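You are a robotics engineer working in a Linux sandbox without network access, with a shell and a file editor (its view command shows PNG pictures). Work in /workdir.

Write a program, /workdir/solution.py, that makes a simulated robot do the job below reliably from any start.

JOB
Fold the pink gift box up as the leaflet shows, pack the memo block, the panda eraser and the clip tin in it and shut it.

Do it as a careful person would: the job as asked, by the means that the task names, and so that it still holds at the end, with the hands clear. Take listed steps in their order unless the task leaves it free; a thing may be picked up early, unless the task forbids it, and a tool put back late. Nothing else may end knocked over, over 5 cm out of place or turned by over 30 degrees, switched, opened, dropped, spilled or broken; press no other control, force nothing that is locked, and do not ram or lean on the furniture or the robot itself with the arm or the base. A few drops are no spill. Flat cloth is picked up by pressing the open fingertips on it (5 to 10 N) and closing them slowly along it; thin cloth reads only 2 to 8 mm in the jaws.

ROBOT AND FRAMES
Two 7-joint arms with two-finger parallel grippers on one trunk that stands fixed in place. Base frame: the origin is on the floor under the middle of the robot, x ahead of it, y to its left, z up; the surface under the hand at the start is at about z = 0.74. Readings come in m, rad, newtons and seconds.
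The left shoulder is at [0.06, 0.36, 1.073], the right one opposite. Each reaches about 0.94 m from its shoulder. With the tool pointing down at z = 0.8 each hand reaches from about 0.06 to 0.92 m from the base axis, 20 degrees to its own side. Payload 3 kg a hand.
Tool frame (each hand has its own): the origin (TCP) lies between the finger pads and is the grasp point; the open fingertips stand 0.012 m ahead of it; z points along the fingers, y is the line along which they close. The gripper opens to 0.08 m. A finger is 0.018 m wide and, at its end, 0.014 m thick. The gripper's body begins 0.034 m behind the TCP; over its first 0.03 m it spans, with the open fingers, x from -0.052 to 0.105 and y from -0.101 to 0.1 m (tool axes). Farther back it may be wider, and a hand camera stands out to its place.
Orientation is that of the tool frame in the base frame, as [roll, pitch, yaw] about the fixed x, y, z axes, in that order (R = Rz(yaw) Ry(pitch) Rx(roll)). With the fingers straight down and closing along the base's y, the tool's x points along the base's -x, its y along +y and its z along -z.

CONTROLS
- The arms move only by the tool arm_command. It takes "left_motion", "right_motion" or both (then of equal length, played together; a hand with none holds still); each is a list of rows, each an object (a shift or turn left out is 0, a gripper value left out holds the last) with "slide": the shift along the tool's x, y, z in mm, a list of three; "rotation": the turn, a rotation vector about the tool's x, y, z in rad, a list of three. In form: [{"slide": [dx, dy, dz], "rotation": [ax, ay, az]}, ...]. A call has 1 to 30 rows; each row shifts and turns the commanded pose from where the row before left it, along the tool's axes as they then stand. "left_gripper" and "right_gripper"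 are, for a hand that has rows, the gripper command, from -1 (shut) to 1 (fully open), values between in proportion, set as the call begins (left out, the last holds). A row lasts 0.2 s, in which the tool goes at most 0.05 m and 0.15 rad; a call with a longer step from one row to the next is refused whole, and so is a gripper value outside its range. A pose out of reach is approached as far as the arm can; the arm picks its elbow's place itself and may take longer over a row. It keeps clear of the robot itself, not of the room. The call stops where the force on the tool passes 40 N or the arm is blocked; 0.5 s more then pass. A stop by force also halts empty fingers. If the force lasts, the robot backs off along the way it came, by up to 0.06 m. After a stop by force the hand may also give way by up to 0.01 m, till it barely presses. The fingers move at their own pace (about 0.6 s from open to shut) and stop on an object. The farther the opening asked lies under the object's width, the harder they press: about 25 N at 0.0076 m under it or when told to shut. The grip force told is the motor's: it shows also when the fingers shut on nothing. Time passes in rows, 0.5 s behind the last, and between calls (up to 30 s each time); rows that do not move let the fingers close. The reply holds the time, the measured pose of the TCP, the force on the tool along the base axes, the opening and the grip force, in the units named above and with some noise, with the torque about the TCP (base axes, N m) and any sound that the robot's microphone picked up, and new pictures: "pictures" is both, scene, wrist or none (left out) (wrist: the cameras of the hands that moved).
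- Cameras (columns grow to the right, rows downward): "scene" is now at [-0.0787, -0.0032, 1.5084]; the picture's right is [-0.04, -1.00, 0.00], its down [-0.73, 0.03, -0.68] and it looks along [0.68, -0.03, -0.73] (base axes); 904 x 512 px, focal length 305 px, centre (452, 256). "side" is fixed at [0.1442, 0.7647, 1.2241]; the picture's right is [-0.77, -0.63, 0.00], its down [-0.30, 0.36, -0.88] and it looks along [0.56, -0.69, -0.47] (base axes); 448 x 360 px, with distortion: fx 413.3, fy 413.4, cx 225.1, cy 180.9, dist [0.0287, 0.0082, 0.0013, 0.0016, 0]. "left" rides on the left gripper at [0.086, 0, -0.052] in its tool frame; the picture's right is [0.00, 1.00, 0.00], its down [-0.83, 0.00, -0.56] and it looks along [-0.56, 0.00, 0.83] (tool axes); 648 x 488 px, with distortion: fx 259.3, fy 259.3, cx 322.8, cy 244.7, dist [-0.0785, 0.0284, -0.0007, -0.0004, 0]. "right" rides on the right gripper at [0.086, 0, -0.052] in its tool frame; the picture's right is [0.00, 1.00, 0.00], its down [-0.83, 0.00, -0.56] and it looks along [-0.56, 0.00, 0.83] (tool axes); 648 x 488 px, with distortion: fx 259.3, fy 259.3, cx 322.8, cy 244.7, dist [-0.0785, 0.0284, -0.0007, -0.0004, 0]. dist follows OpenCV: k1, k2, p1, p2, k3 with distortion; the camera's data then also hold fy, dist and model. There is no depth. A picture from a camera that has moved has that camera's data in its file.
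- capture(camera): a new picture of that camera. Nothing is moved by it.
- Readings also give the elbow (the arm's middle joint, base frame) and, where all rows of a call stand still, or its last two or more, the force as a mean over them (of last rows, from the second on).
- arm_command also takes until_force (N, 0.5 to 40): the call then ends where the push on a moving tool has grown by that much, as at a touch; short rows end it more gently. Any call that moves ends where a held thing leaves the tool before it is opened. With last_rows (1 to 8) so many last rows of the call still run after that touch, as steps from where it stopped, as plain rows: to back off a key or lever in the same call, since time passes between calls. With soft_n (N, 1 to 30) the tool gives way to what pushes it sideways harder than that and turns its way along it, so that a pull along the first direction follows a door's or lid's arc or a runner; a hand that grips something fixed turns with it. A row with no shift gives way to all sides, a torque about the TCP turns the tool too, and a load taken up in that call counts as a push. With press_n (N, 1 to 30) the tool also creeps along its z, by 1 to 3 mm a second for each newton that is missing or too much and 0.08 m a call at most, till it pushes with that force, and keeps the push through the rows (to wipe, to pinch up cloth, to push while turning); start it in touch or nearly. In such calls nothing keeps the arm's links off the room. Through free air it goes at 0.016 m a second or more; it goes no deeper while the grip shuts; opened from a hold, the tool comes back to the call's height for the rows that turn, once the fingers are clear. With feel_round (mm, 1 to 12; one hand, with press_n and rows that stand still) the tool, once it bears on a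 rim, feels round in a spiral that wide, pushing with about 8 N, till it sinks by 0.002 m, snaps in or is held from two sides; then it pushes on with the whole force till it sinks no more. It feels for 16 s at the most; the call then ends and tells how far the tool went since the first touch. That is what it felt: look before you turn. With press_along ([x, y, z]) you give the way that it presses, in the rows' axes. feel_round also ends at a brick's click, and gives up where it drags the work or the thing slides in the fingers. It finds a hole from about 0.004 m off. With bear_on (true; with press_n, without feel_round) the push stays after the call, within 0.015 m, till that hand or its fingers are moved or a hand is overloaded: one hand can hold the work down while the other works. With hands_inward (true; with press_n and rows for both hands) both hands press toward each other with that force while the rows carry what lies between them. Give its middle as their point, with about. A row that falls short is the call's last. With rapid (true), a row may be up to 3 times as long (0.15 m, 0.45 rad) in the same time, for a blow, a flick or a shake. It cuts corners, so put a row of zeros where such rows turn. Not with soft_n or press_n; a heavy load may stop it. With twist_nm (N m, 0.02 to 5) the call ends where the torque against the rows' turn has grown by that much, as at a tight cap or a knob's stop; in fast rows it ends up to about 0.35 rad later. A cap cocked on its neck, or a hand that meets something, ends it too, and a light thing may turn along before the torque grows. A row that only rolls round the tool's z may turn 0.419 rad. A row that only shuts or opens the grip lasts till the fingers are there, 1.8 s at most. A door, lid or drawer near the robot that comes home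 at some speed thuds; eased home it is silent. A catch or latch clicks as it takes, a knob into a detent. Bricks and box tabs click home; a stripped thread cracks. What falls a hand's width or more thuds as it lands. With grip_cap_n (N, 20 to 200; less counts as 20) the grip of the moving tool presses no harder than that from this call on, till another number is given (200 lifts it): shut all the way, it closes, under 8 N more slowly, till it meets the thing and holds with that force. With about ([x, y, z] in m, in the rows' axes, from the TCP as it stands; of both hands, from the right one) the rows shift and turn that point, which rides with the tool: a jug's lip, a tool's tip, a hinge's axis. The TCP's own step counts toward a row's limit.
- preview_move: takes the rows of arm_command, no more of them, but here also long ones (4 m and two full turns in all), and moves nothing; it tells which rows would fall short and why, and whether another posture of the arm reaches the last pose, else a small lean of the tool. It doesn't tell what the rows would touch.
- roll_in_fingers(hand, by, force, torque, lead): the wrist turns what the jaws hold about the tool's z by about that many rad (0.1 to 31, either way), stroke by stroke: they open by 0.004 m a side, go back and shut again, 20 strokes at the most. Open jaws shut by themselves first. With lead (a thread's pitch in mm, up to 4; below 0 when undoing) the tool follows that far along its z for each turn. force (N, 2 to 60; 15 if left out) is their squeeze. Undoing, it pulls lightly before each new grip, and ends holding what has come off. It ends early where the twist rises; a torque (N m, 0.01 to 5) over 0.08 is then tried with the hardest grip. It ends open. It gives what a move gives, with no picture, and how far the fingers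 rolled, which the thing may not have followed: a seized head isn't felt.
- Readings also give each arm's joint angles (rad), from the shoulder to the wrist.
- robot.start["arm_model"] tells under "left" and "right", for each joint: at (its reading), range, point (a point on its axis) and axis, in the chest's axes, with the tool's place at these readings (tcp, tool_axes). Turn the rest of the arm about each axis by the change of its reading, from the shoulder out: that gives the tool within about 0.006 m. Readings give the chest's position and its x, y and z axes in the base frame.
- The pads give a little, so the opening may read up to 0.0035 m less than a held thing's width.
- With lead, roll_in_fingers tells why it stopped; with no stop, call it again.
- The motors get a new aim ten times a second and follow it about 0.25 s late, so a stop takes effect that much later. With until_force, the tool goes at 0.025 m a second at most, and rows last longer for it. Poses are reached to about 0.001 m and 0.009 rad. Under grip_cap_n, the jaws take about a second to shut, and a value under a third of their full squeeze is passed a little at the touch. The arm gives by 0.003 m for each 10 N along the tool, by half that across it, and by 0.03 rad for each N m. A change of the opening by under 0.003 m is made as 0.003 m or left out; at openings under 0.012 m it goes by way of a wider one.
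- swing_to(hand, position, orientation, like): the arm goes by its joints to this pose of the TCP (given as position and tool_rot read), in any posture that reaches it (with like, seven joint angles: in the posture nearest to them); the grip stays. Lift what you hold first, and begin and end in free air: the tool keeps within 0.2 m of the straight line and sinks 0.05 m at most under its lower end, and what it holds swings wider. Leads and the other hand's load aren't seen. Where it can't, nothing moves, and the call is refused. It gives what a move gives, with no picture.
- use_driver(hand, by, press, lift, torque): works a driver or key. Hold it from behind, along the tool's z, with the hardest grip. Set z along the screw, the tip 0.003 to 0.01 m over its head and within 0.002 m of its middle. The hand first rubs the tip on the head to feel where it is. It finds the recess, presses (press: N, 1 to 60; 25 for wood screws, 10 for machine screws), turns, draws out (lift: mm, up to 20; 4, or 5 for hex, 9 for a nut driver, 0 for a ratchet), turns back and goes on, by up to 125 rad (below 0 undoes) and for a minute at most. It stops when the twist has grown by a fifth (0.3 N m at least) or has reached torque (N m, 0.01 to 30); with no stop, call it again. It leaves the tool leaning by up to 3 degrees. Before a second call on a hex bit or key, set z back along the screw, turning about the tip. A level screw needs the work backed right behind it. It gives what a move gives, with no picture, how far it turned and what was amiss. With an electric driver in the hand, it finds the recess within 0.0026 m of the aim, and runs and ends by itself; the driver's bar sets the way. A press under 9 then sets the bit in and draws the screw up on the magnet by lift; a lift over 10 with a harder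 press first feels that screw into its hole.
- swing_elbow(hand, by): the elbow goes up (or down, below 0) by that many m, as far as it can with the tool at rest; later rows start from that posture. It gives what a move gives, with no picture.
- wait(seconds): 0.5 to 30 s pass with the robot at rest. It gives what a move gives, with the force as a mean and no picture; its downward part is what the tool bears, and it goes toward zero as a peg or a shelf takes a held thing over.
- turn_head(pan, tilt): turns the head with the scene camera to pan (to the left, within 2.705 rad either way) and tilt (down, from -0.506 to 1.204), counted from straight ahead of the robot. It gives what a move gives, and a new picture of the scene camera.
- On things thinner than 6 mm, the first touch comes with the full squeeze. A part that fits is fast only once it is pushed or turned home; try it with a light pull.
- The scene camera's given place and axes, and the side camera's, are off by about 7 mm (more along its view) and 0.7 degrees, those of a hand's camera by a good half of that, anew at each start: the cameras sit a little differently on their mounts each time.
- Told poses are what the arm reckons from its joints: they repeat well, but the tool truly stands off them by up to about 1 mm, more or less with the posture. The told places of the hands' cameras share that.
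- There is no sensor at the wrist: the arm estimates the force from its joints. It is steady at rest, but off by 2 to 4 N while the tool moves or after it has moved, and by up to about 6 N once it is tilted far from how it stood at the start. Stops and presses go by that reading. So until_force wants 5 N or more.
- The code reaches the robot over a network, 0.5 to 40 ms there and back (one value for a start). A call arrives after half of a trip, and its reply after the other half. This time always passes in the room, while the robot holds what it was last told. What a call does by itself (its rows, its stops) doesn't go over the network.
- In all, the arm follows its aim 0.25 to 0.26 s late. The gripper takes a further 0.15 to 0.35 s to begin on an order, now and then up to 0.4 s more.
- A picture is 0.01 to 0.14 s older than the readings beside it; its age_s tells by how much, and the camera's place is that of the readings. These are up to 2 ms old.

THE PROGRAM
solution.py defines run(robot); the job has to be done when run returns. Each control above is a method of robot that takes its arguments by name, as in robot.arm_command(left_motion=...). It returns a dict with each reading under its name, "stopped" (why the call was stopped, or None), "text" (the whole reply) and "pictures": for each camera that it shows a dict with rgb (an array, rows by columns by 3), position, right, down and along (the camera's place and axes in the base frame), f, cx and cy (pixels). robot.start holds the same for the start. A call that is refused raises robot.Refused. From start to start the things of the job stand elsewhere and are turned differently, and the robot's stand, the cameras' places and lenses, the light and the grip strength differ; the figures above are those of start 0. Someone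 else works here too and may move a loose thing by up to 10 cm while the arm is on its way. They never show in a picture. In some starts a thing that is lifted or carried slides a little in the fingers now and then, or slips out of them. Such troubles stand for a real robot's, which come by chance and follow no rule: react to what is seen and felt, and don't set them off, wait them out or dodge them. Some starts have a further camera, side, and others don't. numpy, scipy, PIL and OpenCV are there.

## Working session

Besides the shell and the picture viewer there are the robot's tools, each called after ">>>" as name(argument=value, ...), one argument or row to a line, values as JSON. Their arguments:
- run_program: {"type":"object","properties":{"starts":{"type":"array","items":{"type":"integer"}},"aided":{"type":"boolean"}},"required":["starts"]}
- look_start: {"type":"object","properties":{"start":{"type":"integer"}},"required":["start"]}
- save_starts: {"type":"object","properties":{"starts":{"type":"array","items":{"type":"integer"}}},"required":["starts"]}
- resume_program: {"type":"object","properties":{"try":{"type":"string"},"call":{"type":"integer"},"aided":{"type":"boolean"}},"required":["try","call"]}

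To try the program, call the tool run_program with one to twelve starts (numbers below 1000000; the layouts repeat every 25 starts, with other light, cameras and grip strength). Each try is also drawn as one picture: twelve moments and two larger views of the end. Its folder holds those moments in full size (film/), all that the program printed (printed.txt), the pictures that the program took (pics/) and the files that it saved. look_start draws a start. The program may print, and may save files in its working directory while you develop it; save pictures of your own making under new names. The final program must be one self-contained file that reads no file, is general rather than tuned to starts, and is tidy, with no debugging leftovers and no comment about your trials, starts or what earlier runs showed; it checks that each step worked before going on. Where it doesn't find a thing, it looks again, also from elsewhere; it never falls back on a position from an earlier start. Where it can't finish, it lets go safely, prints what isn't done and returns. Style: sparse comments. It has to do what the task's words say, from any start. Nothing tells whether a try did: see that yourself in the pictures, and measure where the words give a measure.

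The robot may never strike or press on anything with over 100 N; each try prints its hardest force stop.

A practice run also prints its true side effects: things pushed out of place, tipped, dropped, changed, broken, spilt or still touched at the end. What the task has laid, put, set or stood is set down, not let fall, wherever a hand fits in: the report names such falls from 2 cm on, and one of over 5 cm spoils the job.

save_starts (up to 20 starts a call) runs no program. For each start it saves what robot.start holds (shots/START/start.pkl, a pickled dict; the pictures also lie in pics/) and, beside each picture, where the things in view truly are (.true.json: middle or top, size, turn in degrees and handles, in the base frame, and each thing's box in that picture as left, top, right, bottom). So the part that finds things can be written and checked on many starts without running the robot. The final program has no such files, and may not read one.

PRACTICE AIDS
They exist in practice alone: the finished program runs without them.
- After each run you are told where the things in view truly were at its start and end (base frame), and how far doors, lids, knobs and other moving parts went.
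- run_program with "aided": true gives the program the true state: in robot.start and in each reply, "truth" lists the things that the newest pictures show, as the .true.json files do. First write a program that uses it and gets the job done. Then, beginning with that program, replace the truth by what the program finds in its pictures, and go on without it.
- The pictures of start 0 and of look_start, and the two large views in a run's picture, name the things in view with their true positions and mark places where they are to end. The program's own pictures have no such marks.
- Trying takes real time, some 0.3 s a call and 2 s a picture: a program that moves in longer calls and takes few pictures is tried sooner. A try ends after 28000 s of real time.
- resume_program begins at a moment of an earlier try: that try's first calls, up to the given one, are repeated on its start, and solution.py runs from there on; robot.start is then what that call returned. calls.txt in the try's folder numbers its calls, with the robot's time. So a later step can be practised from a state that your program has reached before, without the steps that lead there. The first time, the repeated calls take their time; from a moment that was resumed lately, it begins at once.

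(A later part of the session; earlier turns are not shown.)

>>> resume_program(
  try="018_start0",
  call=53,
  aided=true,
)

```text
start 0: the program ran to its end; ended at 255 s after 23 calls; force stops 0; side effects: gift lid is still touched; picture: runs/019_start0/film.png
truly, at the start (base frame, m): pink gift box middle [0.591, 0.111, 0.741], turned -13.0 degrees; memo block middle [0.663, -0.159, 0.753], turned 112.0 degrees; pink gift box inside top [0.591, 0.113, 0.743], turned -13.0 degrees; panda eraser middle [0.587, -0.185, 0.752], turned 103.0 degrees; clip tin middle [0.746, -0.131, 0.753], turned 109.0 degrees; pink gift box left side middle [0.478, 0.136, 0.741], turned to 0.0 degrees (shut 90.0, open 0.0); pink gift box left back ear middle [0.501, 0.239, 0.741], turned to 0.0 degrees (shut 90.0, open 0.0); blue present tray middle [0.67, -0.157, 0.746], turned 19.0 degrees; pink gift box back wall middle [0.614, 0.215, 0.741], turned to -0.0 degrees (shut 90.0, open 0.0); pink gift box left front ear middle [0.454, 0.031, 0.741], turned to -0.0 degrees (shut 90.0, open 0.0); pink gift box front wall middle [0.568, 0.007, 0.741], turned to -0.0 degrees (shut 90.0, open 0.0); pink gift box left lid wing middle [0.533, 0.339, 0.741], turned to 0.0 degrees (shut 90.0, open 0.0); pink gift box wall top middle [0.562, -0.02, 0.741], turned to -0.0 degrees (shut 90.0, open 0.0); pink gift box inner wall middle [0.556, -0.047, 0.741], turned to 0.0 degrees (shut 90.0, open 0.0); pink gift box lid middle [0.636, 0.313, 0.741], turned to 0.0 degrees (shut 90.0, open 0.0); pink gift box right side middle [0.704, 0.086, 0.741], turned to 0.0 degrees (shut 90.0, open 0.0)
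truly, at the end (base frame, m): pink gift box middle [0.594, 0.115, 0.741], turned -10.0 degrees; memo block middle [0.663, -0.159, 0.753], turned 112.0 degrees; pink gift box inside top [0.595, 0.116, 0.743], turned -10.0 degrees; panda eraser middle [0.587, -0.185, 0.752], turned 103.0 degrees; clip tin middle [0.746, -0.131, 0.753], turned 109.0 degrees; pink gift box lid middle [0.63, 0.319, 0.741], turned to 0.0 degrees (shut 90.0, open 0.0); pink gift box left front ear middle [0.462, 0.029, 0.742], turned to 0.3 degrees (shut 90.0, open 0.0); pink gift box back wall middle [0.613, 0.219, 0.741], turned to -0.0 degrees (shut 90.0, open 0.0); pink gift box lid flap middle [0.647, 0.414, 0.742], turned to 0.2 degrees (shut 90.0, open 0.0); pink gift box left lid wing middle [0.526, 0.34, 0.742], turned to 0.2 degrees (shut 90.0, open 0.0); pink gift box right lid wing middle [0.735, 0.304, 0.742], turned to 0.2 degrees (shut 90.0, open 0.0); pink gift box front wall middle [0.576, 0.01, 0.742], turned to 0.1 degrees (shut 90.0, open 0.0); pink gift box wall top middle [0.571, -0.018, 0.742], turned to -0.0 degrees (shut 90.0, open 0.0); pink gift box inner wall middle [0.567, -0.045, 0.742], turned to -0.0 degrees (shut 90.0, open 0.0); pink gift box left side middle [0.48, 0.135, 0.742], turned to 0.0 degrees (shut 90.0, open 0.0); pink gift box left back ear middle [0.498, 0.239, 0.742], turned to 0.1 degrees (shut 90.0, open 0.0)
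truly, parts that move: pink gift box left side turns from 90 (shut) to 0 (open) degrees: 0 at the start, -0.1 to 0 on the way, 0 at the end; pink gift box left back ear turns from 90 (shut) to 0 (open) degrees: 0 at the start, 0 to 0.1 on the way, 0.1 at the end; pink gift box back wall turns from 90 (shut) to 0 (open) degrees: -0 at the start, -0.2 to 0.1 on the way, -0 at the end; pink gift box left front ear turns from 90 (shut) to 0 (open) degrees: -0 at the start, -0 to 0.3 on the way, 0.3 at the end; pink gift box front wall turns from 90 (shut) to 0 (open) degrees: -0 at the start, -0 to 0.2 on the way, 0.1 at the end; pink gift box left lid wing turns from 90 (shut) to 0 (open) degrees: 0 at the start, 0 to 0.2 on the way, 0.2 at the end; pink gift box wall top turns from 90 (shut) to 0 (open) degrees: -0 at the start, -0 to -0 on the way, -0 at the end; pink gift box inner wall turns from 90 (shut) to 0 (open) degrees: 0 at the start, 0 to 0 on the way, -0 at the end
frame [588. 118. 740.] -10.309827638077572
hold [-70.1 -65.4  17.2] [-1.9, 1.5, 25.5] 19]
l [74.9 25.1 44.9]  F [1.  1.1 0. ] w0.0/20 | [0 0 2] -10.0  rs=76.1 
l [100.5  24.7  45.2]  F [0.5 1.2 0.2] w0.0/19 | [0 0 2] -10.0  rs=52.8 
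l [75.1 24.6 45.1]  F [ 0.6  1.5 -0.6] w0.0/19 | [0 0 2] -11.0  rs=61 
l [112.2  25.4  41.8]  F [-1.3  2.9  0.3] w0.0/19 | [ 0 -1  2] -11.0  rs=38 
l [75.3 25.1 44.8]  F [ 1.6  2.1 -0.6] w0.0/20 | [ 0 -1  2] -11.0  rs=60.1 
l [120.1  24.5  30.1]  F [-1.6  0.4  0.2] w0.0/19 | [ 0 -1  2] -11.0  rs=20 
l [75.  25.3 44.8]  F [ 1.5  1.  -0.3] w0.0/20 | [ 0 -1  2] -11.0  rs=44.4 
l [125.   24.9  16.2]  F [-0.7  1.2  2.2] w0.0/20 | [ 1 -1  2] -11.0  rs=1.2 
l [75.2 25.3 44.1]  F [ 0.8  2.3 -0.4] w0.0/20 | [ 1 -1  2] -11.0  rs=25.4 
l [125.3  24.7  16. ]  F [-0.6  0.8  0.6] w0.0/19 | [ 1 -1  2] -11.0  rs=1.1 
   T ([0.589, 0.117, 0.742], -11.0, 0) {'rs': 1.2}
l [74.9 25.1 44.7]  F [ 0.9  1.  -0.8] w0.0/19 | [ 1 -1  2] -11.0  rs=19.9 
l [ 74.7 149.6 148.5]  F [ 0.5  1.9 -1.4] w0.0/19 | [ 1 -1  2] -11.0   
r [ -68.9 -101.4   88.7] e[  1.1  -1.4 -11.3] F [ 0.2  0.3 -2.3] w80.0/0 | [ 0 -2  2] -11.0  rs=19.9 
l [  0.3 199.7  27.8] e[ 0.3 -0.3 -2.2] F [-1.8  1.  -0.3] w80.0/0 | [ 0 -2  2] -11.0   
l [  0.2 199.7  15.5] e[ 0.2 -0.3 15.5] F [-1.   2.3  1.4] w80.0/0 | [ 0 -2  2] -11.0   TOUCH
l [  0.4 199.6  15.2] e[ 0.4 -0.4  1.7] F [-2.   1.3  5.2] w79.8/0 | [ 0 -2  2] -11.0   
l [  0.5 229.9  15.2] e[ 0.5 -0.1  1.7] F [-0.5 -0.5  4.7] w79.8/0 | [ 3 20  2] -10.0   
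l [ -0.2 200.5  15.3] e[-0.2  0.5  1.8] F [-0.3  3.6  6.1] w80.0/0 | [ 4 -3  1] -10.0   
l [ -0.2 200.5  15.2] e[-0.2  0.5  4.7] F [-4.1  4.3 13.7] w80.0/0 | [ 4 -3  1] -10.0   
l [  1.4 226.8  15.2] e[ 1.4 -3.2  4.7] F [-0.6 -2.1 13.3] w80.0/0 | [ 5 21  2] -10.0   
l [  0.8 201.8  15.2] e[0.8 1.8 4.7] F [-1.6  6.1 11.7] w80.0/0 | [ 6 -2  1] -10.0
```

```bash
cd /workdir && ls && ls runs dev && cat dev/base1.py && cat dev/m.py && cat solution.py | tail -60
```

```text
dev
pics
runs
shots
solution.py
start0
dev:
base0.py
base1.py
m.py

runs:
003_start0
004_start0
005_start0
006_start0
007_start0
008_start0
009_start0
010_start0
011_start0
012_start0
013_start0
014_start0
015_start0
016_start0
017_start0
018_start0
019_start0
import numpy as np, cv2, json, pickle
from scipy.spatial.transform import Rotation as Rot
np.set_printoptions(precision=1,suppress=True,linewidth=200)
H=('left','right')
def pose(r,h): return np.array(r[h+'_position'],float)*1000, Rot.from_euler('xyz',r[h+'_tool_rot']).as_matrix()
DOWN=np.array([[-1.,0,0],[0,1,0],[0,0,-1]])
def rz(a): return Rot.from_rotvec([0,0,np.radians(a)]).as_matrix()
def ry(a): return Rot.from_rotvec([0,np.radians(a),0]).as_matrix()
def rx(a): return Rot.from_rotvec([np.radians(a),0,0]).as_matrix()
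def A(*a): return np.array(a,float)
class B:
    def __init__(s,robot):
        s.robot=robot; s.r=robot.start
        s.cmd={h:pose(s.r,h) for h in H}
        s.T={}; s.upd()
        s.O=np.zeros(3); s.Q=np.eye(3)
    def upd(s):
        for t in s.r.get('truth') or []: s.T[t['name'].replace('pink gift box ','')]=t
    def frame(s):
        b=s.T['pink gift box']; s.O=A(*b['centre'][:2],0.74)*1000
        a=b['yaw']
        if 'front wall' in s.T:
            d=A(*s.T['back wall']['pivot'])-A(*s.T['front wall']['pivot']); a=(a+np.degrees(np.arctan2(-d[0],d[1])))/2
        s.Q=rz(a); print('frame',s.O,a)
    def show(s):
        now={t['name'].replace('pink gift box ',''):t for t in s.r.get('truth') or []}
        b=now.get('pink gift box')
        print('   T',b and (b['centre'],b['yaw'],b['tilt']),{''.join(w[0] for w in n.split()):t['now'] for n,t in now.items() if 'now' in t and abs(t['now'])>0.5})
    def rows(s,h,pts,step):
        p0,R0=s.cmd[h]; out=[]
        for p,R in pts:
            p=s.O+s.Q@A(*p); R=s.Q@R
            rv=Rot.from_matrix(R0.T@R).as_rotvec()
            n=int(max(1,np.ceil(np.linalg.norm(p-p0)/step),np.ceil(np.linalg.norm(rv)/0.13)))
            for i in range(n):
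                Ri=R0@Rot.from_rotvec(rv*i/n).as_matrix()
                out.append(dict(slide=list(Ri.T@(p-p0)/n),rotation=list(rv/n)))
            p0,R0=p,R
        s.cmd[h]=(p0,R0)
        return out
    def go(s,h,p,R,**kw): return s.path(h,[(p,R)],**kw)
    def path(s,h,pts,grip=None,step=40,**kw):
        rows=s.rows(h,pts,step)
        for i in range(0,len(rows),30):
            a={h+'_motion':rows[i:i+30]}
            if grip is not None: a[h+'_gripper']=grip
            s.r=s.robot.arm_command(**a,**kw); s.upd()
            if s.r['stopped']: break
        q,Q=pose(s.r,h); p,R=s.cmd[h]
        now={t['name'].replace('pink gift box ',''):t for t in s.r.get('truth') or []}; b=now.get('pink gift box')
        e=s.Q.T@(q-p); extra=[l for l in s.r['text'].split('\n') if not l.startswith(('time','chest','head pan','stops so')) and 'joints allow' not in l and 'still pressing' not in l and 'mean force' not in l and l.split(':')[0] not in s.robot.start]
        print(h[0],s.Q.T@(q-s.O),'e%s'%e if abs(e).max()>1.5 else '','F',s.Q.T@A(*s.r[h+'_force']),'w%.1f/%.0f'%(s.r[h+'_gripper_width']*1000,s.r[h+'_gripper_force']),'|',b and (s.Q.T@(A(*b['centre'])*1000-s.O)).round().astype(int),b and b['yaw'],b and b['tilt'] or '',' '.join(''.join(w[0] for w in n.split())+'=%g'%t['now'] for n,t in now.items() if 'now' in t and abs(t['now'])>0.5),'TOUCH' if 'as much as was asked' in str(extra) else ' '.join(extra)[:300])
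        if s.r['stopped']: s.cmd[h]=(q,Q)
        return s.r
    def at(s,h):
        q,Q=pose(s.r,h); return s.Q.T@(q-s.O)
    def snap(s,*cams):
        for c in cams:
            r=s.robot.capture(camera=c)
            s.r=dict(s.r,truth=r.get('truth')); s.upd()
        s.show()

    def hold(s,h,n=15):
        s.r=s.robot.arm_command(**{h+'_motion':[{}]*8},press_n=n,bear_on=True,press_along=list(s.cmd[h][1].T@A(0,0,-1)))
        s.cmd[h]=pose(s.r,h); print('hold',s.at(h),s.r[h+'_force'],s.r['text'].split('head pan')[1][20:])
import sys,glob,cv2,numpy as np
# m.py run cols scale names...
run=glob.glob(f'runs/*{int(sys.argv[1]):03d}_*')[0]; cols=int(sys.argv[2]); sc=float(sys.argv[3])
fs=[]
for p in sys.argv[4:] or ['*']: fs+=sorted(glob.glob(f'{run}/pics/*{p}*.png'))
fs=[f for f in fs if '/000_' not in f]
ims=[]
for f in fs:
    im=cv2.imread(f)
    if 'left' in f or 'right' in f: im=cv2.rotate(im,cv2.ROTATE_180)
    if 'scene' in f: im=im[90:370,260:632]
    im=cv2.resize(im,(int(648*sc),int(488*sc)),interpolation=cv2.INTER_AREA if sc<1 else cv2.INTER_CUBIC)
    cv2.putText(im,f.split('/')[-1][:-4],(3,14),0,.5,(255,0,0),1); ims.append(im)
while len(ims)%cols: ims.append(ims[0]*0)
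cv2.imwrite('pics/a.png',np.vstack([np.hstack(ims[i:i+cols]) for i in range(0,len(ims),cols)]))
        now={t['name'].replace('pink gift box ',''):t for t in s.r.get('truth') or []}
        b=now.get('pink gift box')
        print('   T',b and (b['centre'],b['yaw'],b['tilt']),{''.join(w[0] for w in n.split()):t['now'] for n,t in now.items() if 'now' in t and abs(t['now'])>0.5})
    def rows(s,h,pts,step):
        p0,R0=s.cmd[h]; out=[]
        for p,R in pts:
            p=s.O+s.Q@A(*p); R=s.Q@R
            rv=Rot.from_matrix(R0.T@R).as_rotvec()
            n=int(max(1,np.ceil(np.linalg.norm(p-p0)/step),np.ceil(np.linalg.norm(rv)/0.13)))
            for i in range(n):
                Ri=R0@Rot.from_rotvec(rv*i/n).as_matrix()
                out.append(dict(slide=list(Ri.T@(p-p0)/n),rotation=list(rv/n)))
            p0,R0=p,R
        s.cmd[h]=(p0,R0)
        return out
    def go(s,h,p,R,**kw): return s.path(h,[(p,R)],**kw)
    def path(s,h,pts,grip=None,step=40,**kw):
        rows=s.rows(h,pts,step)
        for i in range(0,len(rows),30):
            a={h+'_motion':rows[i:i+30]}
            if grip is not None: a[h+'_gripper']=grip
            s.r=s.robot.arm_command(**a,**kw); s.upd()
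            if s.r['stopped']: break
        q,Q=pose(s.r,h); p,R=s.cmd[h]
        now={t['name'].replace('pink gift box ',''):t for t in s.r.get('truth') or []}; b=now.get('pink gift box')
        e=s.Q.T@(q-p); extra=[l for l in s.r['text'].split('\n') if not l.startswith(('time','chest','head pan','stops so')) and 'joints allow' not in l and 'still pressing' not in l and 'mean force' not in l and l.split(':')[0] not in s.robot.start]
        print(h[0],s.Q.T@(q-s.O),'e%s'%e if abs(e).max()>1.5 else '','F',s.Q.T@A(*s.r[h+'_force']),'w%.1f/%.0f'%(s.r[h+'_gripper_width']*1000,s.r[h+'_gripper_force']),'|',b and (s.Q.T@(A(*b['centre'])*1000-s.O)).round().astype(int),b and b['yaw'],b and b['tilt'] or '',' '.join(''.join(w[0] for w in n.split())+'=%g'%t['now'] for n,t in now.items() if 'now' in t and abs(t['now'])>0.5),'TOUCH' if 'as much as was asked' in str(extra) else ' '.join(extra)[:300])
        if s.r['stopped']: s.cmd[h]=(q,Q)
        return s.r
    def at(s,h):
        q,Q=pose(s.r,h); return s.Q.T@(q-s.O)
    def snap(s,*cams):
        for c in cams:
            r=s.robot.capture(camera=c)
            s.r=dict(s.r,truth=r.get('truth')); s.upd()
        s.show()

    def hold(s,h,n=15):
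        s.r=s.robot.arm_command(**{h+'_motion':[{}]*8},press_n=n,bear_on=True,press_along=list(s.cmd[h][1].T@A(0,0,-1)))
        s.cmd[h]=pose(s.r,h); print('hold',s.at(h),s.r[h+'_force'],s.r['text'].split('head pan')[1][20:])
def run(robot):
    b=B(robot); b.frame()
    R=rz(-90)@DOWN
    b.hold('right',25)
    v=25
    b.path('left',[([150,v,80],R),([75,v,80],R),([75,v,45],R)],step=20)
    for U,z,t in ((100,45,0),(112,42,0),(120,30,0),(125,16,0),(125,16,15)):
        b.path('left',[([min(U,112),v,42],R),([U,v,z],R)],step=5)
        if t: b.r=robot.wait(seconds=t); b.show()
        b.path('left',[([105,v,45],R),([75,v,45],R)],step=10)
    b.go('left',[75,150,150],R)
    b.go('right',[-70,-100,100],rx(38)@R)
    R=rz(-90)@DOWN
    b.go('left',[0,200,30],R,grip=1)
    b.go('left',[0,200,0],R,step=3,until_force=6)
    z=b.at('left')[2]
    for dz in (2,5):
        b.go('left',[0,200,z-dz],R)
        b.go('left',[0,230,z-dz],R,step=3)
        b.go('left',[0,200,z-dz],R,step=3)
```

View /workdir/start0/pics/000_scene.png

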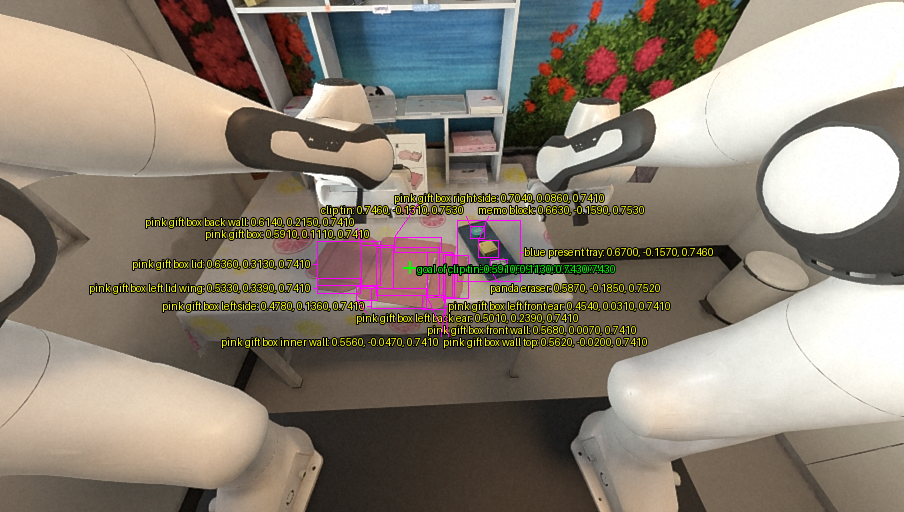

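```bash
cd /workdir && ls shots/0 shots/0/pics pics | head -80 && python3 -c "
import json,pickle
s=pickle.load(open('shots/0/start.pkl','rb'))
print(s.keys())
print(json.dumps(s['arm_model'],indent=None)[:3000])
import glob
t=json.load(open(glob.glob('shots/0/pics/*scene.true.json')[0]))
for x in (t if isinstance(t,list) else t.get('things',t)): print(x)
"
```

```text
pics:
a.png
all_left.png
all_scene.png
rect0.png
rect1.png
rect2.png
rect3.png

shots/0:
pics
start.pkl

shots/0/pics:
000_left.json
000_left.png
000_left.true.json
000_right.json
000_right.png
000_right.true.json
000_scene.json
000_scene.png
000_scene.true.json
000_side.json
000_side.png
000_side.true.json
dict_keys(['stopped', 'text', 'time', 'left_position', 'left_tool_rot', 'left_force', 'left_wrist_torque', 'left_gripper_width', 'left_gripper_force', 'left_joint angles', 'left_elbow', 'right_position', 'right_tool_rot', 'right_force', 'right_wrist_torque', 'right_gripper_width', 'right_gripper_force', 'right_joint angles', 'right_elbow', 'chest position', 'chest axes', 'head pan, tilt', 'pictures', 'arm_model'])
{"left": {"at": [0.32341, -0.17645, 0.10228, 2.31448, 0.02112, 1.00287, 0.41225], "range": [[-2.86234, 2.86234], [-1.72788, 1.72788], [-2.86234, 2.86234], [0.10472, 3.03687], [-2.86234, 2.86234], [-0.57596, 3.12414], [-3.64774, 2.07694]], "point": [[0.06, 0.36, 0.0], [0.06, 0.36, 0.0], [0.0074, 0.3776, 0.3111], [0.0813, 0.344, 0.3255], [0.4178, 0.1947, 0.1884], [0.4178, 0.1947, 0.1884], [0.4984, 0.1595, 0.0814]], "axis": [[0.0, 0.0, -1.0], [0.3179, 0.9481, 0.0], [0.1665, -0.0558, -0.9845], [0.4115, 0.9113, 0.0179], [-0.7722, 0.3381, 0.538], [0.4012, 0.916, 0.0002], [0.0, -0.0002, 1.0]], "slides": [false, false, false, false, false, false, false], "tcp": [0.4984, 0.1595, -0.0186], "tool_axes":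 [[-1.0, 0.0005, 0.0], [0.0005, 1.0, 0.0002], [0.0, 0.0002, -1.0]]}, "right": {"at": [0.02025, -0.14853, 0.08221, 2.43037, 0.0178, 0.8608, 0.08988], "range": [[-2.86234, 2.86234], [-1.72788, 1.72788], [-2.86234, 2.86234], [0.10472, 3.03687], [-2.86234, 2.86234], [-0.57596, 3.12414], [-3.64774, 2.07694]], "point": [[0.06, -0.36, 0.0], [0.06, -0.36, 0.0], [0.0133, -0.3609, 0.3125], [0.0944, -0.3525, 0.3247], [0.4376, -0.3198, 0.1364], [0.4376, -0.3198, 0.1364], [0.525, -0.3118, 0.0292]], "axis": [[0.0, 0.0, 1.0], [-0.0203, 0.9998, 0.0], [-0.1479, -0.003, 0.989], [-0.1014, 0.9948, -0.0122], [0.7542, 0.0689, -0.6531], [-0.0898, 0.996, 0.0014], [-0.0018, 0.0012, -1.0]], "slides": [false, false, false, false, false, false, false], "tcp": [0.5248, -0.3117, -0.0708], "tool_axes": [[-1.0, -0.0001, 0.0018], [-0.0001, 1.0, 0.0012], [-0.0018, 0.0012, -1.0]]}}
{'name': 'pink gift box', 'centre': [0.591, 0.111, 0.741], 'size': [0.183, 0.163, 0.003], 'yaw': -13.0, 'tilt': 0, 'foot_top_z': [0.74, 0.743], 'box': [376, 247, 439, 295]}
{'name': 'memo block', 'centre': [0.663, -0.159, 0.753], 'size': [0.05, 0.05, 0.018], 'yaw': 112.0, 'tilt': 0, 'foot_top_z': [0.744, 0.762], 'box': [478, 240, 498, 257]}
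{'name': 'pink gift box inside', 'top': [0.591, 0.113, 0.743], 'size': [0.156, 0.126], 'yaw': -13.0}
{'name': 'panda eraser', 'centre': [0.587, -0.185, 0.752], 'size': [0.05, 0.028, 0.017], 'yaw': 103.0, 'tilt': 0, 'foot_top_z': [0.744, 0.761], 'box': [490, 259, 507, 270]}
{'name': 'clip tin', 'centre': [0.746, -0.131, 0.753], 'size': [0.049, 0.049, 0.018], 'yaw': 109.0, 'tilt': 0, 'foot_top_z': [0.744, 0.762], 'box': [470, 226, 484, 238]}
{'name': 'pink gift box left side', 'centre': [0.478, 0.136, 0.741], 'moves': 'turns', 'axis': [0.22, 0.98, 0.0], 'pivot': [0.502, 0.131, 0.741], 'now': 0.0, 'shut_open': [90.0, 0.0], 'box': [371, 288, 426, 308]}
{'name': 'pink gift box left back ear', 'centre': [0.501, 0.239, 0.741], 'handles': [[0.515, 0.258, 0.741]], 'moves': 'turns', 'axis': [0.98, -0.22, 0.0], 'pivot': [0.494, 0.213, 0.741], 'now': 0.0, 'shut_open': [90.0, 0.0], 'box': [356, 286, 377, 300]}
{'name': 'blue present tray', 'centre': [0.67, -0.157, 0.746], 'size': [0.27, 0.12, 0.012], 'yaw': 19.0, 'tilt': 0, 'foot_top_z': [0.74, 0.752], 'box': [457, 220, 520, 281]}
{'name': 'pink gift box back wall', 'centre': [0.614, 0.215, 0.741], 'moves': 'turns', 'axis': [0.98, -0.22, 0.0], 'pivot': [0.609, 0.191, 0.741], 'now': -0.0, 'shut_open': [90.0, 0.0], 'box': [361, 245, 393, 288]}
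{'name': 'pink gift box left front ear', 'centre': [0.454, 0.031, 0.741], 'handles': [[0.459, 0.007, 0.741]], 'moves': 'turns', 'axis': [-0.98, 0.22, 0.0], 'pivot': [0.46, 0.06, 0.741], 'now': -0.0, 'shut_open': [90.0, 0.0], 'box': [422, 295, 444, 309]}
{'name': 'pink gift box front wall', 'centre': [0.568, 0.007, 0.741], 'moves': 'turns', 'axis': [-0.98, 0.22, 0.0], 'pivot': [0.573, 0.031, 0.741], 'now': -0.0, 'shut_open': [90.0, 0.0], 'box': [427, 252, 452, 297]}
{'name': 'pink gift box left lid wing', 'centre': [0.533, 0.339, 0.741], 'handles': [[0.522, 0.353, 0.741]], 'moves': 'turns', 'axis': [0.22, 0.98, 0.0], 'pivot': [0.551, 0.332, 0.741], 'now': 0.0, 'shut_open': [90.0, 0.0], 'box': [317, 278, 360, 293]}
{'name': 'pink gift box wall top', 'centre': [0.562, -0.02, 0.741], 'moves': 'turns', 'axis': [-0.98, 0.22, 0.0], 'pivot': [0.563, -0.016, 0.741], 'now': -0.0, 'shut_open': [90.0, 0.0], 'box': [443, 254, 454, 297]}
{'name': 'pink gift box inner wall', 'centre': [0.556, -0.047, 0.741], 'handles': [[0.552, -0.062, 0.741]], 'moves': 'turns', 'axis': [-0.98, 0.22, 0.0], 'pivot': [0.561, -0.023, 0.741], 'now': 0.0, 'shut_open': [90.0, 0.0], 'box': [445, 255, 468, 298]}
{'name': 'pink gift box lid', 'centre': [0.636, 0.313, 0.741], 'moves': 'turns', 'axis': [0.98, -0.22, 0.0], 'pivot': [0.619, 0.238, 0.741], 'now': 0.0, 'shut_open': [90.0, 0.0], 'box': [317, 241, 380, 285]}
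{'name': 'pink gift box right side', 'centre': [0.704, 0.086, 0.741], 'moves': 'turns', 'axis': [-0.22, -0.98, 0.0], 'pivot': [0.68, 0.091, 0.741], 'now': 0.0, 'shut_open': [90.0, 0.0], 'box': [394, 237, 441, 252]}
```

```bash
cd /workdir && ls runs/019_start0 runs/019_start0/pics | head -40; ls runs/00[3-5]_start0/pics; tail -30 runs/019_start0/printed.txt; ls / /workdir/.. ; pip list 2>/dev/null | head -40
```

```text
runs/019_start0:
calls.txt
film
film.png
printed.txt
solution.py
runs/003_start0/pics:
000_left.json
000_left.png
000_right.json
000_right.png
000_scene.json
000_scene.png
000_side.json
000_side.png
001_left.json
001_left.png
002_left.json
002_left.png
003_left.json
003_left.png
004_left.json
004_left.png
006_left.json
006_left.png
007_left.json
007_left.png
008_left.json
008_left.png
010_left.json
010_left.png
011_left.json
011_left.png
015_left.json
015_left.png
015_scene.json
015_scene.png

runs/004_start0/pics:
000_left.json
000_left.png
000_right.json
000_right.png
000_scene.json
000_scene.png
000_side.json
000_side.png
002_right.json
002_right.png
005_right.json
005_right.png
025_left.json
025_left.png
026_side.json
026_side.png
032_left.json
032_left.png
033_side.json
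033_side.png

runs/005_start0/pics:
000_left.json
000_left.png
000_right.json
000_right.png
000_scene.json
000_scene.png
000_side.json
000_side.png
022_left.json
022_left.png
023_side.json
023_side.png
frame [588. 118. 740.] -10.309827638077572
hold [-70.1 -65.4  17.2] [-1.9, 1.5, 25.5] 19]
l [74.9 25.1 44.9]  F [1.  1.1 0. ] w0.0/20 | [0 0 2] -10.0  rs=76.1 
l [100.5  24.7  45.2]  F [0.5 1.2 0.2] w0.0/19 | [0 0 2] -10.0  rs=52.8 
l [75.1 24.6 45.1]  F [ 0.6  1.5 -0.6] w0.0/19 | [0 0 2] -11.0  rs=61 
l [112.2  25.4  41.8]  F [-1.3  2.9  0.3] w0.0/19 | [ 0 -1  2] -11.0  rs=38 
l [75.3 25.1 44.8]  F [ 1.6  2.1 -0.6] w0.0/20 | [ 0 -1  2] -11.0  rs=60.1 
l [120.1  24.5  30.1]  F [-1.6  0.4  0.2] w0.0/19 | [ 0 -1  2] -11.0  rs=20 
l [75.  25.3 44.8]  F [ 1.5  1.  -0.3] w0.0/20 | [ 0 -1  2] -11.0  rs=44.4 
l [125.   24.9  16.2]  F [-0.7  1.2  2.2] w0.0/20 | [ 1 -1  2] -11.0  rs=1.2 
l [75.2 25.3 44.1]  F [ 0.8  2.3 -0.4] w0.0/20 | [ 1 -1  2] -11.0  rs=25.4 
l [125.3  24.7  16. ]  F [-0.6  0.8  0.6] w0.0/19 | [ 1 -1  2] -11.0  rs=1.1 
   T ([0.589, 0.117, 0.742], -11.0, 0) {'rs': 1.2}
l [74.9 25.1 44.7]  F [ 0.9  1.  -0.8] w0.0/19 | [ 1 -1  2] -11.0  rs=19.9 
l [ 74.7 149.6 148.5]  F [ 0.5  1.9 -1.4] w0.0/19 | [ 1 -1  2] -11.0   
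r [ -68.9 -101.4   88.7] e[  1.1  -1.4 -11.3] F [ 0.2  0.3 -2.3] w80.0/0 | [ 0 -2  2] -11.0  rs=19.9 
l [  0.3 199.7  27.8] e[ 0.3 -0.3 -2.2] F [-1.8  1.  -0.3] w80.0/0 | [ 0 -2  2] -11.0   
l [  0.2 199.7  15.5] e[ 0.2 -0.3 15.5] F [-1.   2.3  1.4] w80.0/0 | [ 0 -2  2] -11.0   TOUCH
l [  0.4 199.6  15.2] e[ 0.4 -0.4  1.7] F [-2.   1.3  5.2] w79.8/0 | [ 0 -2  2] -11.0   
l [  0.5 229.9  15.2] e[ 0.5 -0.1  1.7] F [-0.5 -0.5  4.7] w79.8/0 | [ 3 20  2] -10.0   
l [ -0.2 200.5  15.3] e[-0.2  0.5  1.8] F [-0.3  3.6  6.1] w80.0/0 | [ 4 -3  1] -10.0   
l [ -0.2 200.5  15.2] e[-0.2  0.5  4.7] F [-4.1  4.3 13.7] w80.0/0 | [ 4 -3  1] -10.0   
l [  1.4 226.8  15.2] e[ 1.4 -3.2  4.7] F [-0.6 -2.1 13.3] w80.0/0 | [ 5 21  2] -10.0   
l [  0.8 201.8  15.2] e[0.8 1.8 4.7] F [-1.6  6.1 11.7] w80.0/0 | [ 6 -2  1] -10.0   
/:
bin
container_info.json
dev
etc
home
include
lib
lib64
libexec
lost+found
mnt
nix
old_root
opt
proc
root
sbin
share
sys
tmp
usr
var
workdir

/workdir/..:
bin
container_info.json
dev
etc
home
include
lib
lib64
libexec
lost+found
mnt
nix
old_root
opt
proc
root
sbin
share
sys
tmp
usr
var
workdirls: cannot access 'runs/019_start0/pics': No such file or directory
```

View /workdir/start0/pics/000_side.png

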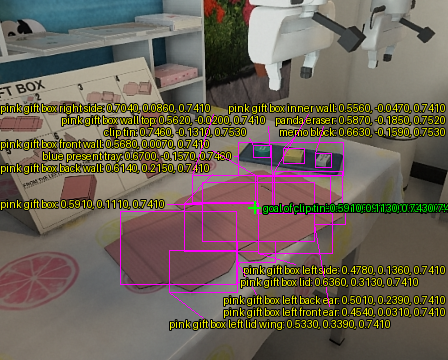

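```bash
cd /workdir && for r in 016 017; do echo == $r; sed -n '/^def run/,$p' runs/${r}_start0/solution.py; cat runs/${r}_start0/printed.txt | cut -c1-150 | head -40; done; tail -3 runs/019_start0/calls.txt
```

```text
== 016
def run(robot):
    b=B(robot); b.frame()
    b.O=A(591,111,740); b.Q=rz(-12.84)
    R=rz(-90)@DOWN
    b.hold('right',25)
    v=20
    z=13
    b.go('left',[158,v,z],R,step=2)
    def arc(a,pre=2):
        t=np.radians(a); Rt=ry(min(a,25)*.6)@R
        e=A(92.5+(48-pre)*np.cos(t),v,1.5+(48-pre)*np.sin(t)*.9)
        return e-Rt@A(0,-13.5,11),Rt
    for a in (0,5,10,15,20,30,40,50):
        b.go('left',*arc(a),step=2)
    for U in (118,106,97,89,81,73):
        b.go('left',[U,v,40],R,step=5)
        b.go('left',[155,v,40],R,step=10)
    for i in range(2):
        b.r=robot.wait(seconds=10); b.show()
    b.snap('side','right')
frame [592. 112. 740.] -12.840191745909916
hold [-69.6 -64.1  17.2] [-2.1, -3.8, 25.4] 19]
l [157.3  19.6  12.6]  F [-0.2  2.   0.7] w0.0/20 | [1 1 2] -13.0   
l [153.8  20.3  13.6] e[1.8 0.3 1.1] F [5.7 1.8 0.1] w0.0/19 | [1 1 2] -13.0  rs=1.3 
l [153.7  21.1  16.2]  F [ 6.5  2.9 -1.5] w0.0/19 | [1 2 2] -12.0  rs=5.2 
l [154.   21.2  18. ] e[ 1.7  1.2 -0.2] F [ 7.   3.1 -2.1] w0.0/19 | [1 2 2] -12.0  rs=8.2 
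l [153.7  21.5  21.1] e[1.7 1.5 0.1] F [ 6.6  2.1 -2.3] w0.0/19 | [1 2 2] -12.0  rs=12.6 
l [153.   22.1  23.3] e[ 1.8  2.1 -0.3] F [ 9.4  2.9 -2. ] w0.0/19 | [0 2 2] -12.0  rs=16 
l [150.6  22.   30.5] e[2.3 2.  1.2] F [ 8.2  2.3 -0.4] w0.0/19 | [0 2 2] -12.0  rs=25.4 
l [146.6  22.   37.1] e[2.9 2.  1.9] F [9.4 2.8 0.9] w0.0/20 | [0 2 2] -12.0  rs=35.1 
l [141.   22.1  43.6] e[3.1 2.1 3.3] F [9.4 3.1 3.8] w0.0/20 | [0 2 1] -12.0  rs=45.2 
l [125.4  21.5  52.1] e[ 7.4  1.5 12.1] F [14.5  4.6 16.5] w0.0/20 | [-2  3  1] -12.0  rs=57.4 
l [153.7  19.7  39.4]  F [-0.8  2.1 -1.3] w0.0/20 | [-2  3  2] -12.0  rs=25.1 
l [105.6  19.9  39.5]  F [ 0.1  0.7 -1.2] w0.0/20 | [-2  3  2] -12.0  rs=25.1 
l [155.3  20.1  38.9]  F [-0.7  0.7 -0.4] w0.0/19 | [-2  3  2] -12.0  rs=25.1 
l [97.4 20.8 39.5]  F [-0.4  0.8  1. ] w0.0/20 | [-2  3  2] -12.0  rs=25.1 
l [155.4  20.3  38.6]  F [-1.1  0.9  0.3] w0.0/20 | [-2  3  2] -12.0  rs=25.1 
l [89.9 20.3 39. ]  F [-1.4 -0.2  0.4] w0.0/20 | [-2  3  2] -12.0  rs=25.1 
l [155.1  20.6  38.7]  F [-0.3  2.3 -0.2] w0.0/20 | [-2  3  2] -12.0  rs=25.1 
l [81.8 20.2 38.8]  F [-0.1 -1.  -1.3] w0.0/19 | [-2  3  2] -12.0  rs=25.1 
l [155.5  19.9  38.9]  F [ 1.5 -0.1 -1.5] w0.0/20 | [-2  3  2] -12.0  rs=25.1 
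l [74.1 20.1 38.9]  F [1.1 1.3 0.5] w0.0/19 | [-2  3  2] -12.0  rs=25.1 
l [155.4  20.   38.8]  F [ 0.   0.4 -0.4] w0.0/19 | [-2  3  2] -12.0  rs=25.1 
   T ([0.59, 0.114, 0.742], -12.0, 0) {'rs': 25.0}
   T ([0.591, 0.114, 0.742], -12.0, 0) {'rs': 25.0}
   T ([0.591, 0.114, 0.742], -12.0, 0) {'rs': 25.0}
== 017
def run(robot):
    b=B(robot); b.frame()
    R=rz(-90)@DOWN
    b.hold('right',25)
    v=20
    b.go('left',[157,v,20],R,step=5)
    b.path('left',[([150,v,22],R),([145,v,27],R),([138,v,32],R),([130,v,35],R)],step=2)
    for U,z in ((118,35),(106,35),(97,35),(89,35),(81,35),(73,33),(68,28),(66,22)):
        b.go('left',[U,v,z],R,step=5)
        b.path('left',[([105,v,35],R),([150,v,30],R)],step=10)
    for i in range(2):
        b.r=robot.wait(seconds=10); b.show()
    b.snap('side','right')
frame [590. 114. 740.] -11.998449653961796
hold [-70.3 -65.5  17.2] [-3.3, -2.0, 24.3] 19]
l [157.6  20.2  19.6]  F [-0.9  1.  -1.4] w0.0/20 | [0 0 2] -12.0  rs=25.1 
l [135.6  20.3  40.8] e[5.6 0.3 5.8] F [ 8.6 -0.4  6.1] w0.0/19 | [0 0 1] -12.0  rs=49.4 
l [122.7  20.2  41.6] e[4.7 0.2 6.6] F [8.2 1.  8.1] w0.0/19 | [0 0 1] -12.0  rs=70.2 
l [150.2  19.7  29.5]  F [-1.   1.6 -0.3] w0.0/20 | [0 0 2] -12.0  rs=38.3 
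l [110.7  20.3  44.6] e[4.7 0.3 9.6] F [ 4.5 -0.9 14.3] w0.0/20 | [0 0 1] -12.0  rs=84.8 
l [150.7  20.8  30.5]  F [-0.5  2.3 -0.3] w0.0/20 | [0 0 2] -12.0  rs=41.4 
l [102.3  20.2  44.8] e[5.3 0.2 9.8] F [ 7.7  1.8 12.2] w0.0/19 | [0 0 1] -12.0  rs=94.7 
l [150.6  19.8  31. ]  F [-0.2  1.3 -0.2] w0.0/20 | [0 0 2] -12.0  rs=45.7 
l [91.6 20.1 39. ] e[2.6 0.1 4. ] F [4.3 1.5 2.5] w0.0/19 | [0 0 1] -12.0  rs=119.5 
l [151.   20.2  31.2]  F [0.6 1.2 0.2] w0.0/19 | [0 0 2] -12.0  rs=58.9 
l [83.8 20.5 36.8] e[2.8 0.5 1.8] F [ 5.6  1.5 -0.4] w0.0/20 | [0 1 2] -11.0  rs=133.2 
l [150.6  20.   31.6] e[ 0.6 -0.   1.6] F [ 0.2  0.6 -1.2] w0.0/19 | [0 1 2] -11.0  rs=66.4 
l [78.7 21.5 36.6] e[5.7 1.5 3.6] F [10.9  2.4  0.6] w0.0/19 | [-2  2  2] -11.0  rs=136.9 rbe=-4 rfe=-4 
l [151.3  20.1  31.6] e[1.3 0.1 1.6] F [-0.5  1.2 -1.2] w0.0/20 | [-1  2  2] -11.0  rs=71.6 rbe=-1 rfe=-1 
l [75.6 23.6 33.2] e[7.6 3.6 5.2] F [17.9  4.  -0.2] w0.0/19 | [-6  4  2] -9.0  rs=139.5 rbe=-8.7 rfe=-8.7 
l [151.   20.3  32.3] e[1.  0.3 2.3] F [-0.5  1.4 -1.2] w0.0/19 | [-5  3  2] -10.0  rs=75.6 
l [74.9 23.8 29.2] e[8.9 3.8 7.2] F [16.7  7.6  5.9] w0.0/19 | [-10   6   1] -8.0  rs=139.7 rbe=-9.2 rfe=-9.2 
l [151.6  19.7  31.5] e[ 1.6 -0.3  1.5] F [-0.7  1.6 -0.3] w0.0/20 | [-8  5  2] -8.0  rs=77.9 rbe=-1 rfe=-0.9 
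   T ([0.584, 0.121, 0.742], -9.0, 0) {'rs': 77.9, 'rbe': -0.9, 'rfe': -0.9}
   T ([0.584, 0.121, 0.742], -9.0, 0) {'rs': 77.9, 'rbe': -0.9, 'rfe': -0.9}
   T ([0.584, 0.121, 0.742], -9.0, 0) {'rs': 77.9, 'rbe': -0.9, 'rfe': -0.9}
74 250.1 s arm_command
75 252.6 s arm_command
76 255.1 s arm_command
```

```bash
cd /workdir && cat > dev/maps.py <<'E'
import json,pickle,glob,cv2,numpy as np
def truth(s):
    T={}
    for f in glob.glob(f'shots/{s}/pics/*.true.json'):
        t=json.load(open(f))
        for x in (t if isinstance(t,list) else t.get('things',t)): T[x['name']]=x
    return T
if __name__=='__main__':
  ims=[];names=set()
  for s in range(25):
    st=pickle.load(open(f'shots/{s}/start.pkl','rb')); c=st['pictures']['scene']; T=truth(s); names|=set(T)
    X,Y=np.meshgrid(np.arange(1.15,0.25,-0.004),np.arange(0.9,-0.6,-0.004),indexing='ij')
    P=np.stack([X,Y,0*X+0.74],-1)-np.array(c['position'])
    z=P@np.array(c['along']); u=P@np.array(c['right'])/z*c['f']+c['cx']; v=P@np.array(c['down'])/z*c['f']+c['cy']
    im=cv2.remap(c['rgb'][...,::-1].copy(),u.astype('f4'),v.astype('f4'),cv2.INTER_CUBIC)
    for x in (0.4,0.6,0.8,1.0):
        r=int((1.15-x)/0.004)
        for y in np.arange(-0.4,0.9,0.2): cv2.circle(im,(int((0.9-y)/0.004),r),1,(0,0,255) if abs(y)>.01 else (255,0,0),-1)
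    cv2.putText(im,str(s),(3,16),0,.6,(0,255,255),2); ims.append(im)
  print(names)
  cv2.imwrite('pics/a.png',np.vstack([np.hstack(ims[i:i+5]) for i in range(0,25,5)]))
E
python3 dev/maps.py
```

```text
{'pink gift box left side', 'panda eraser', 'pink gift box inner wall', 'pink gift box inside', 'pink gift box wall top', 'pink gift box lid flap', 'clip tin', 'pink gift box right front ear', 'memo block', 'pink gift box right back ear', 'pink gift box left back ear', 'pink gift box back wall', 'pink gift box lid', 'blue present tray', 'pink gift box right lid wing', 'pink gift box left front ear', 'pink gift box', 'pink gift box left lid wing', 'gift box leaflet', 'pink gift box front wall', 'pink gift box right side'}
```

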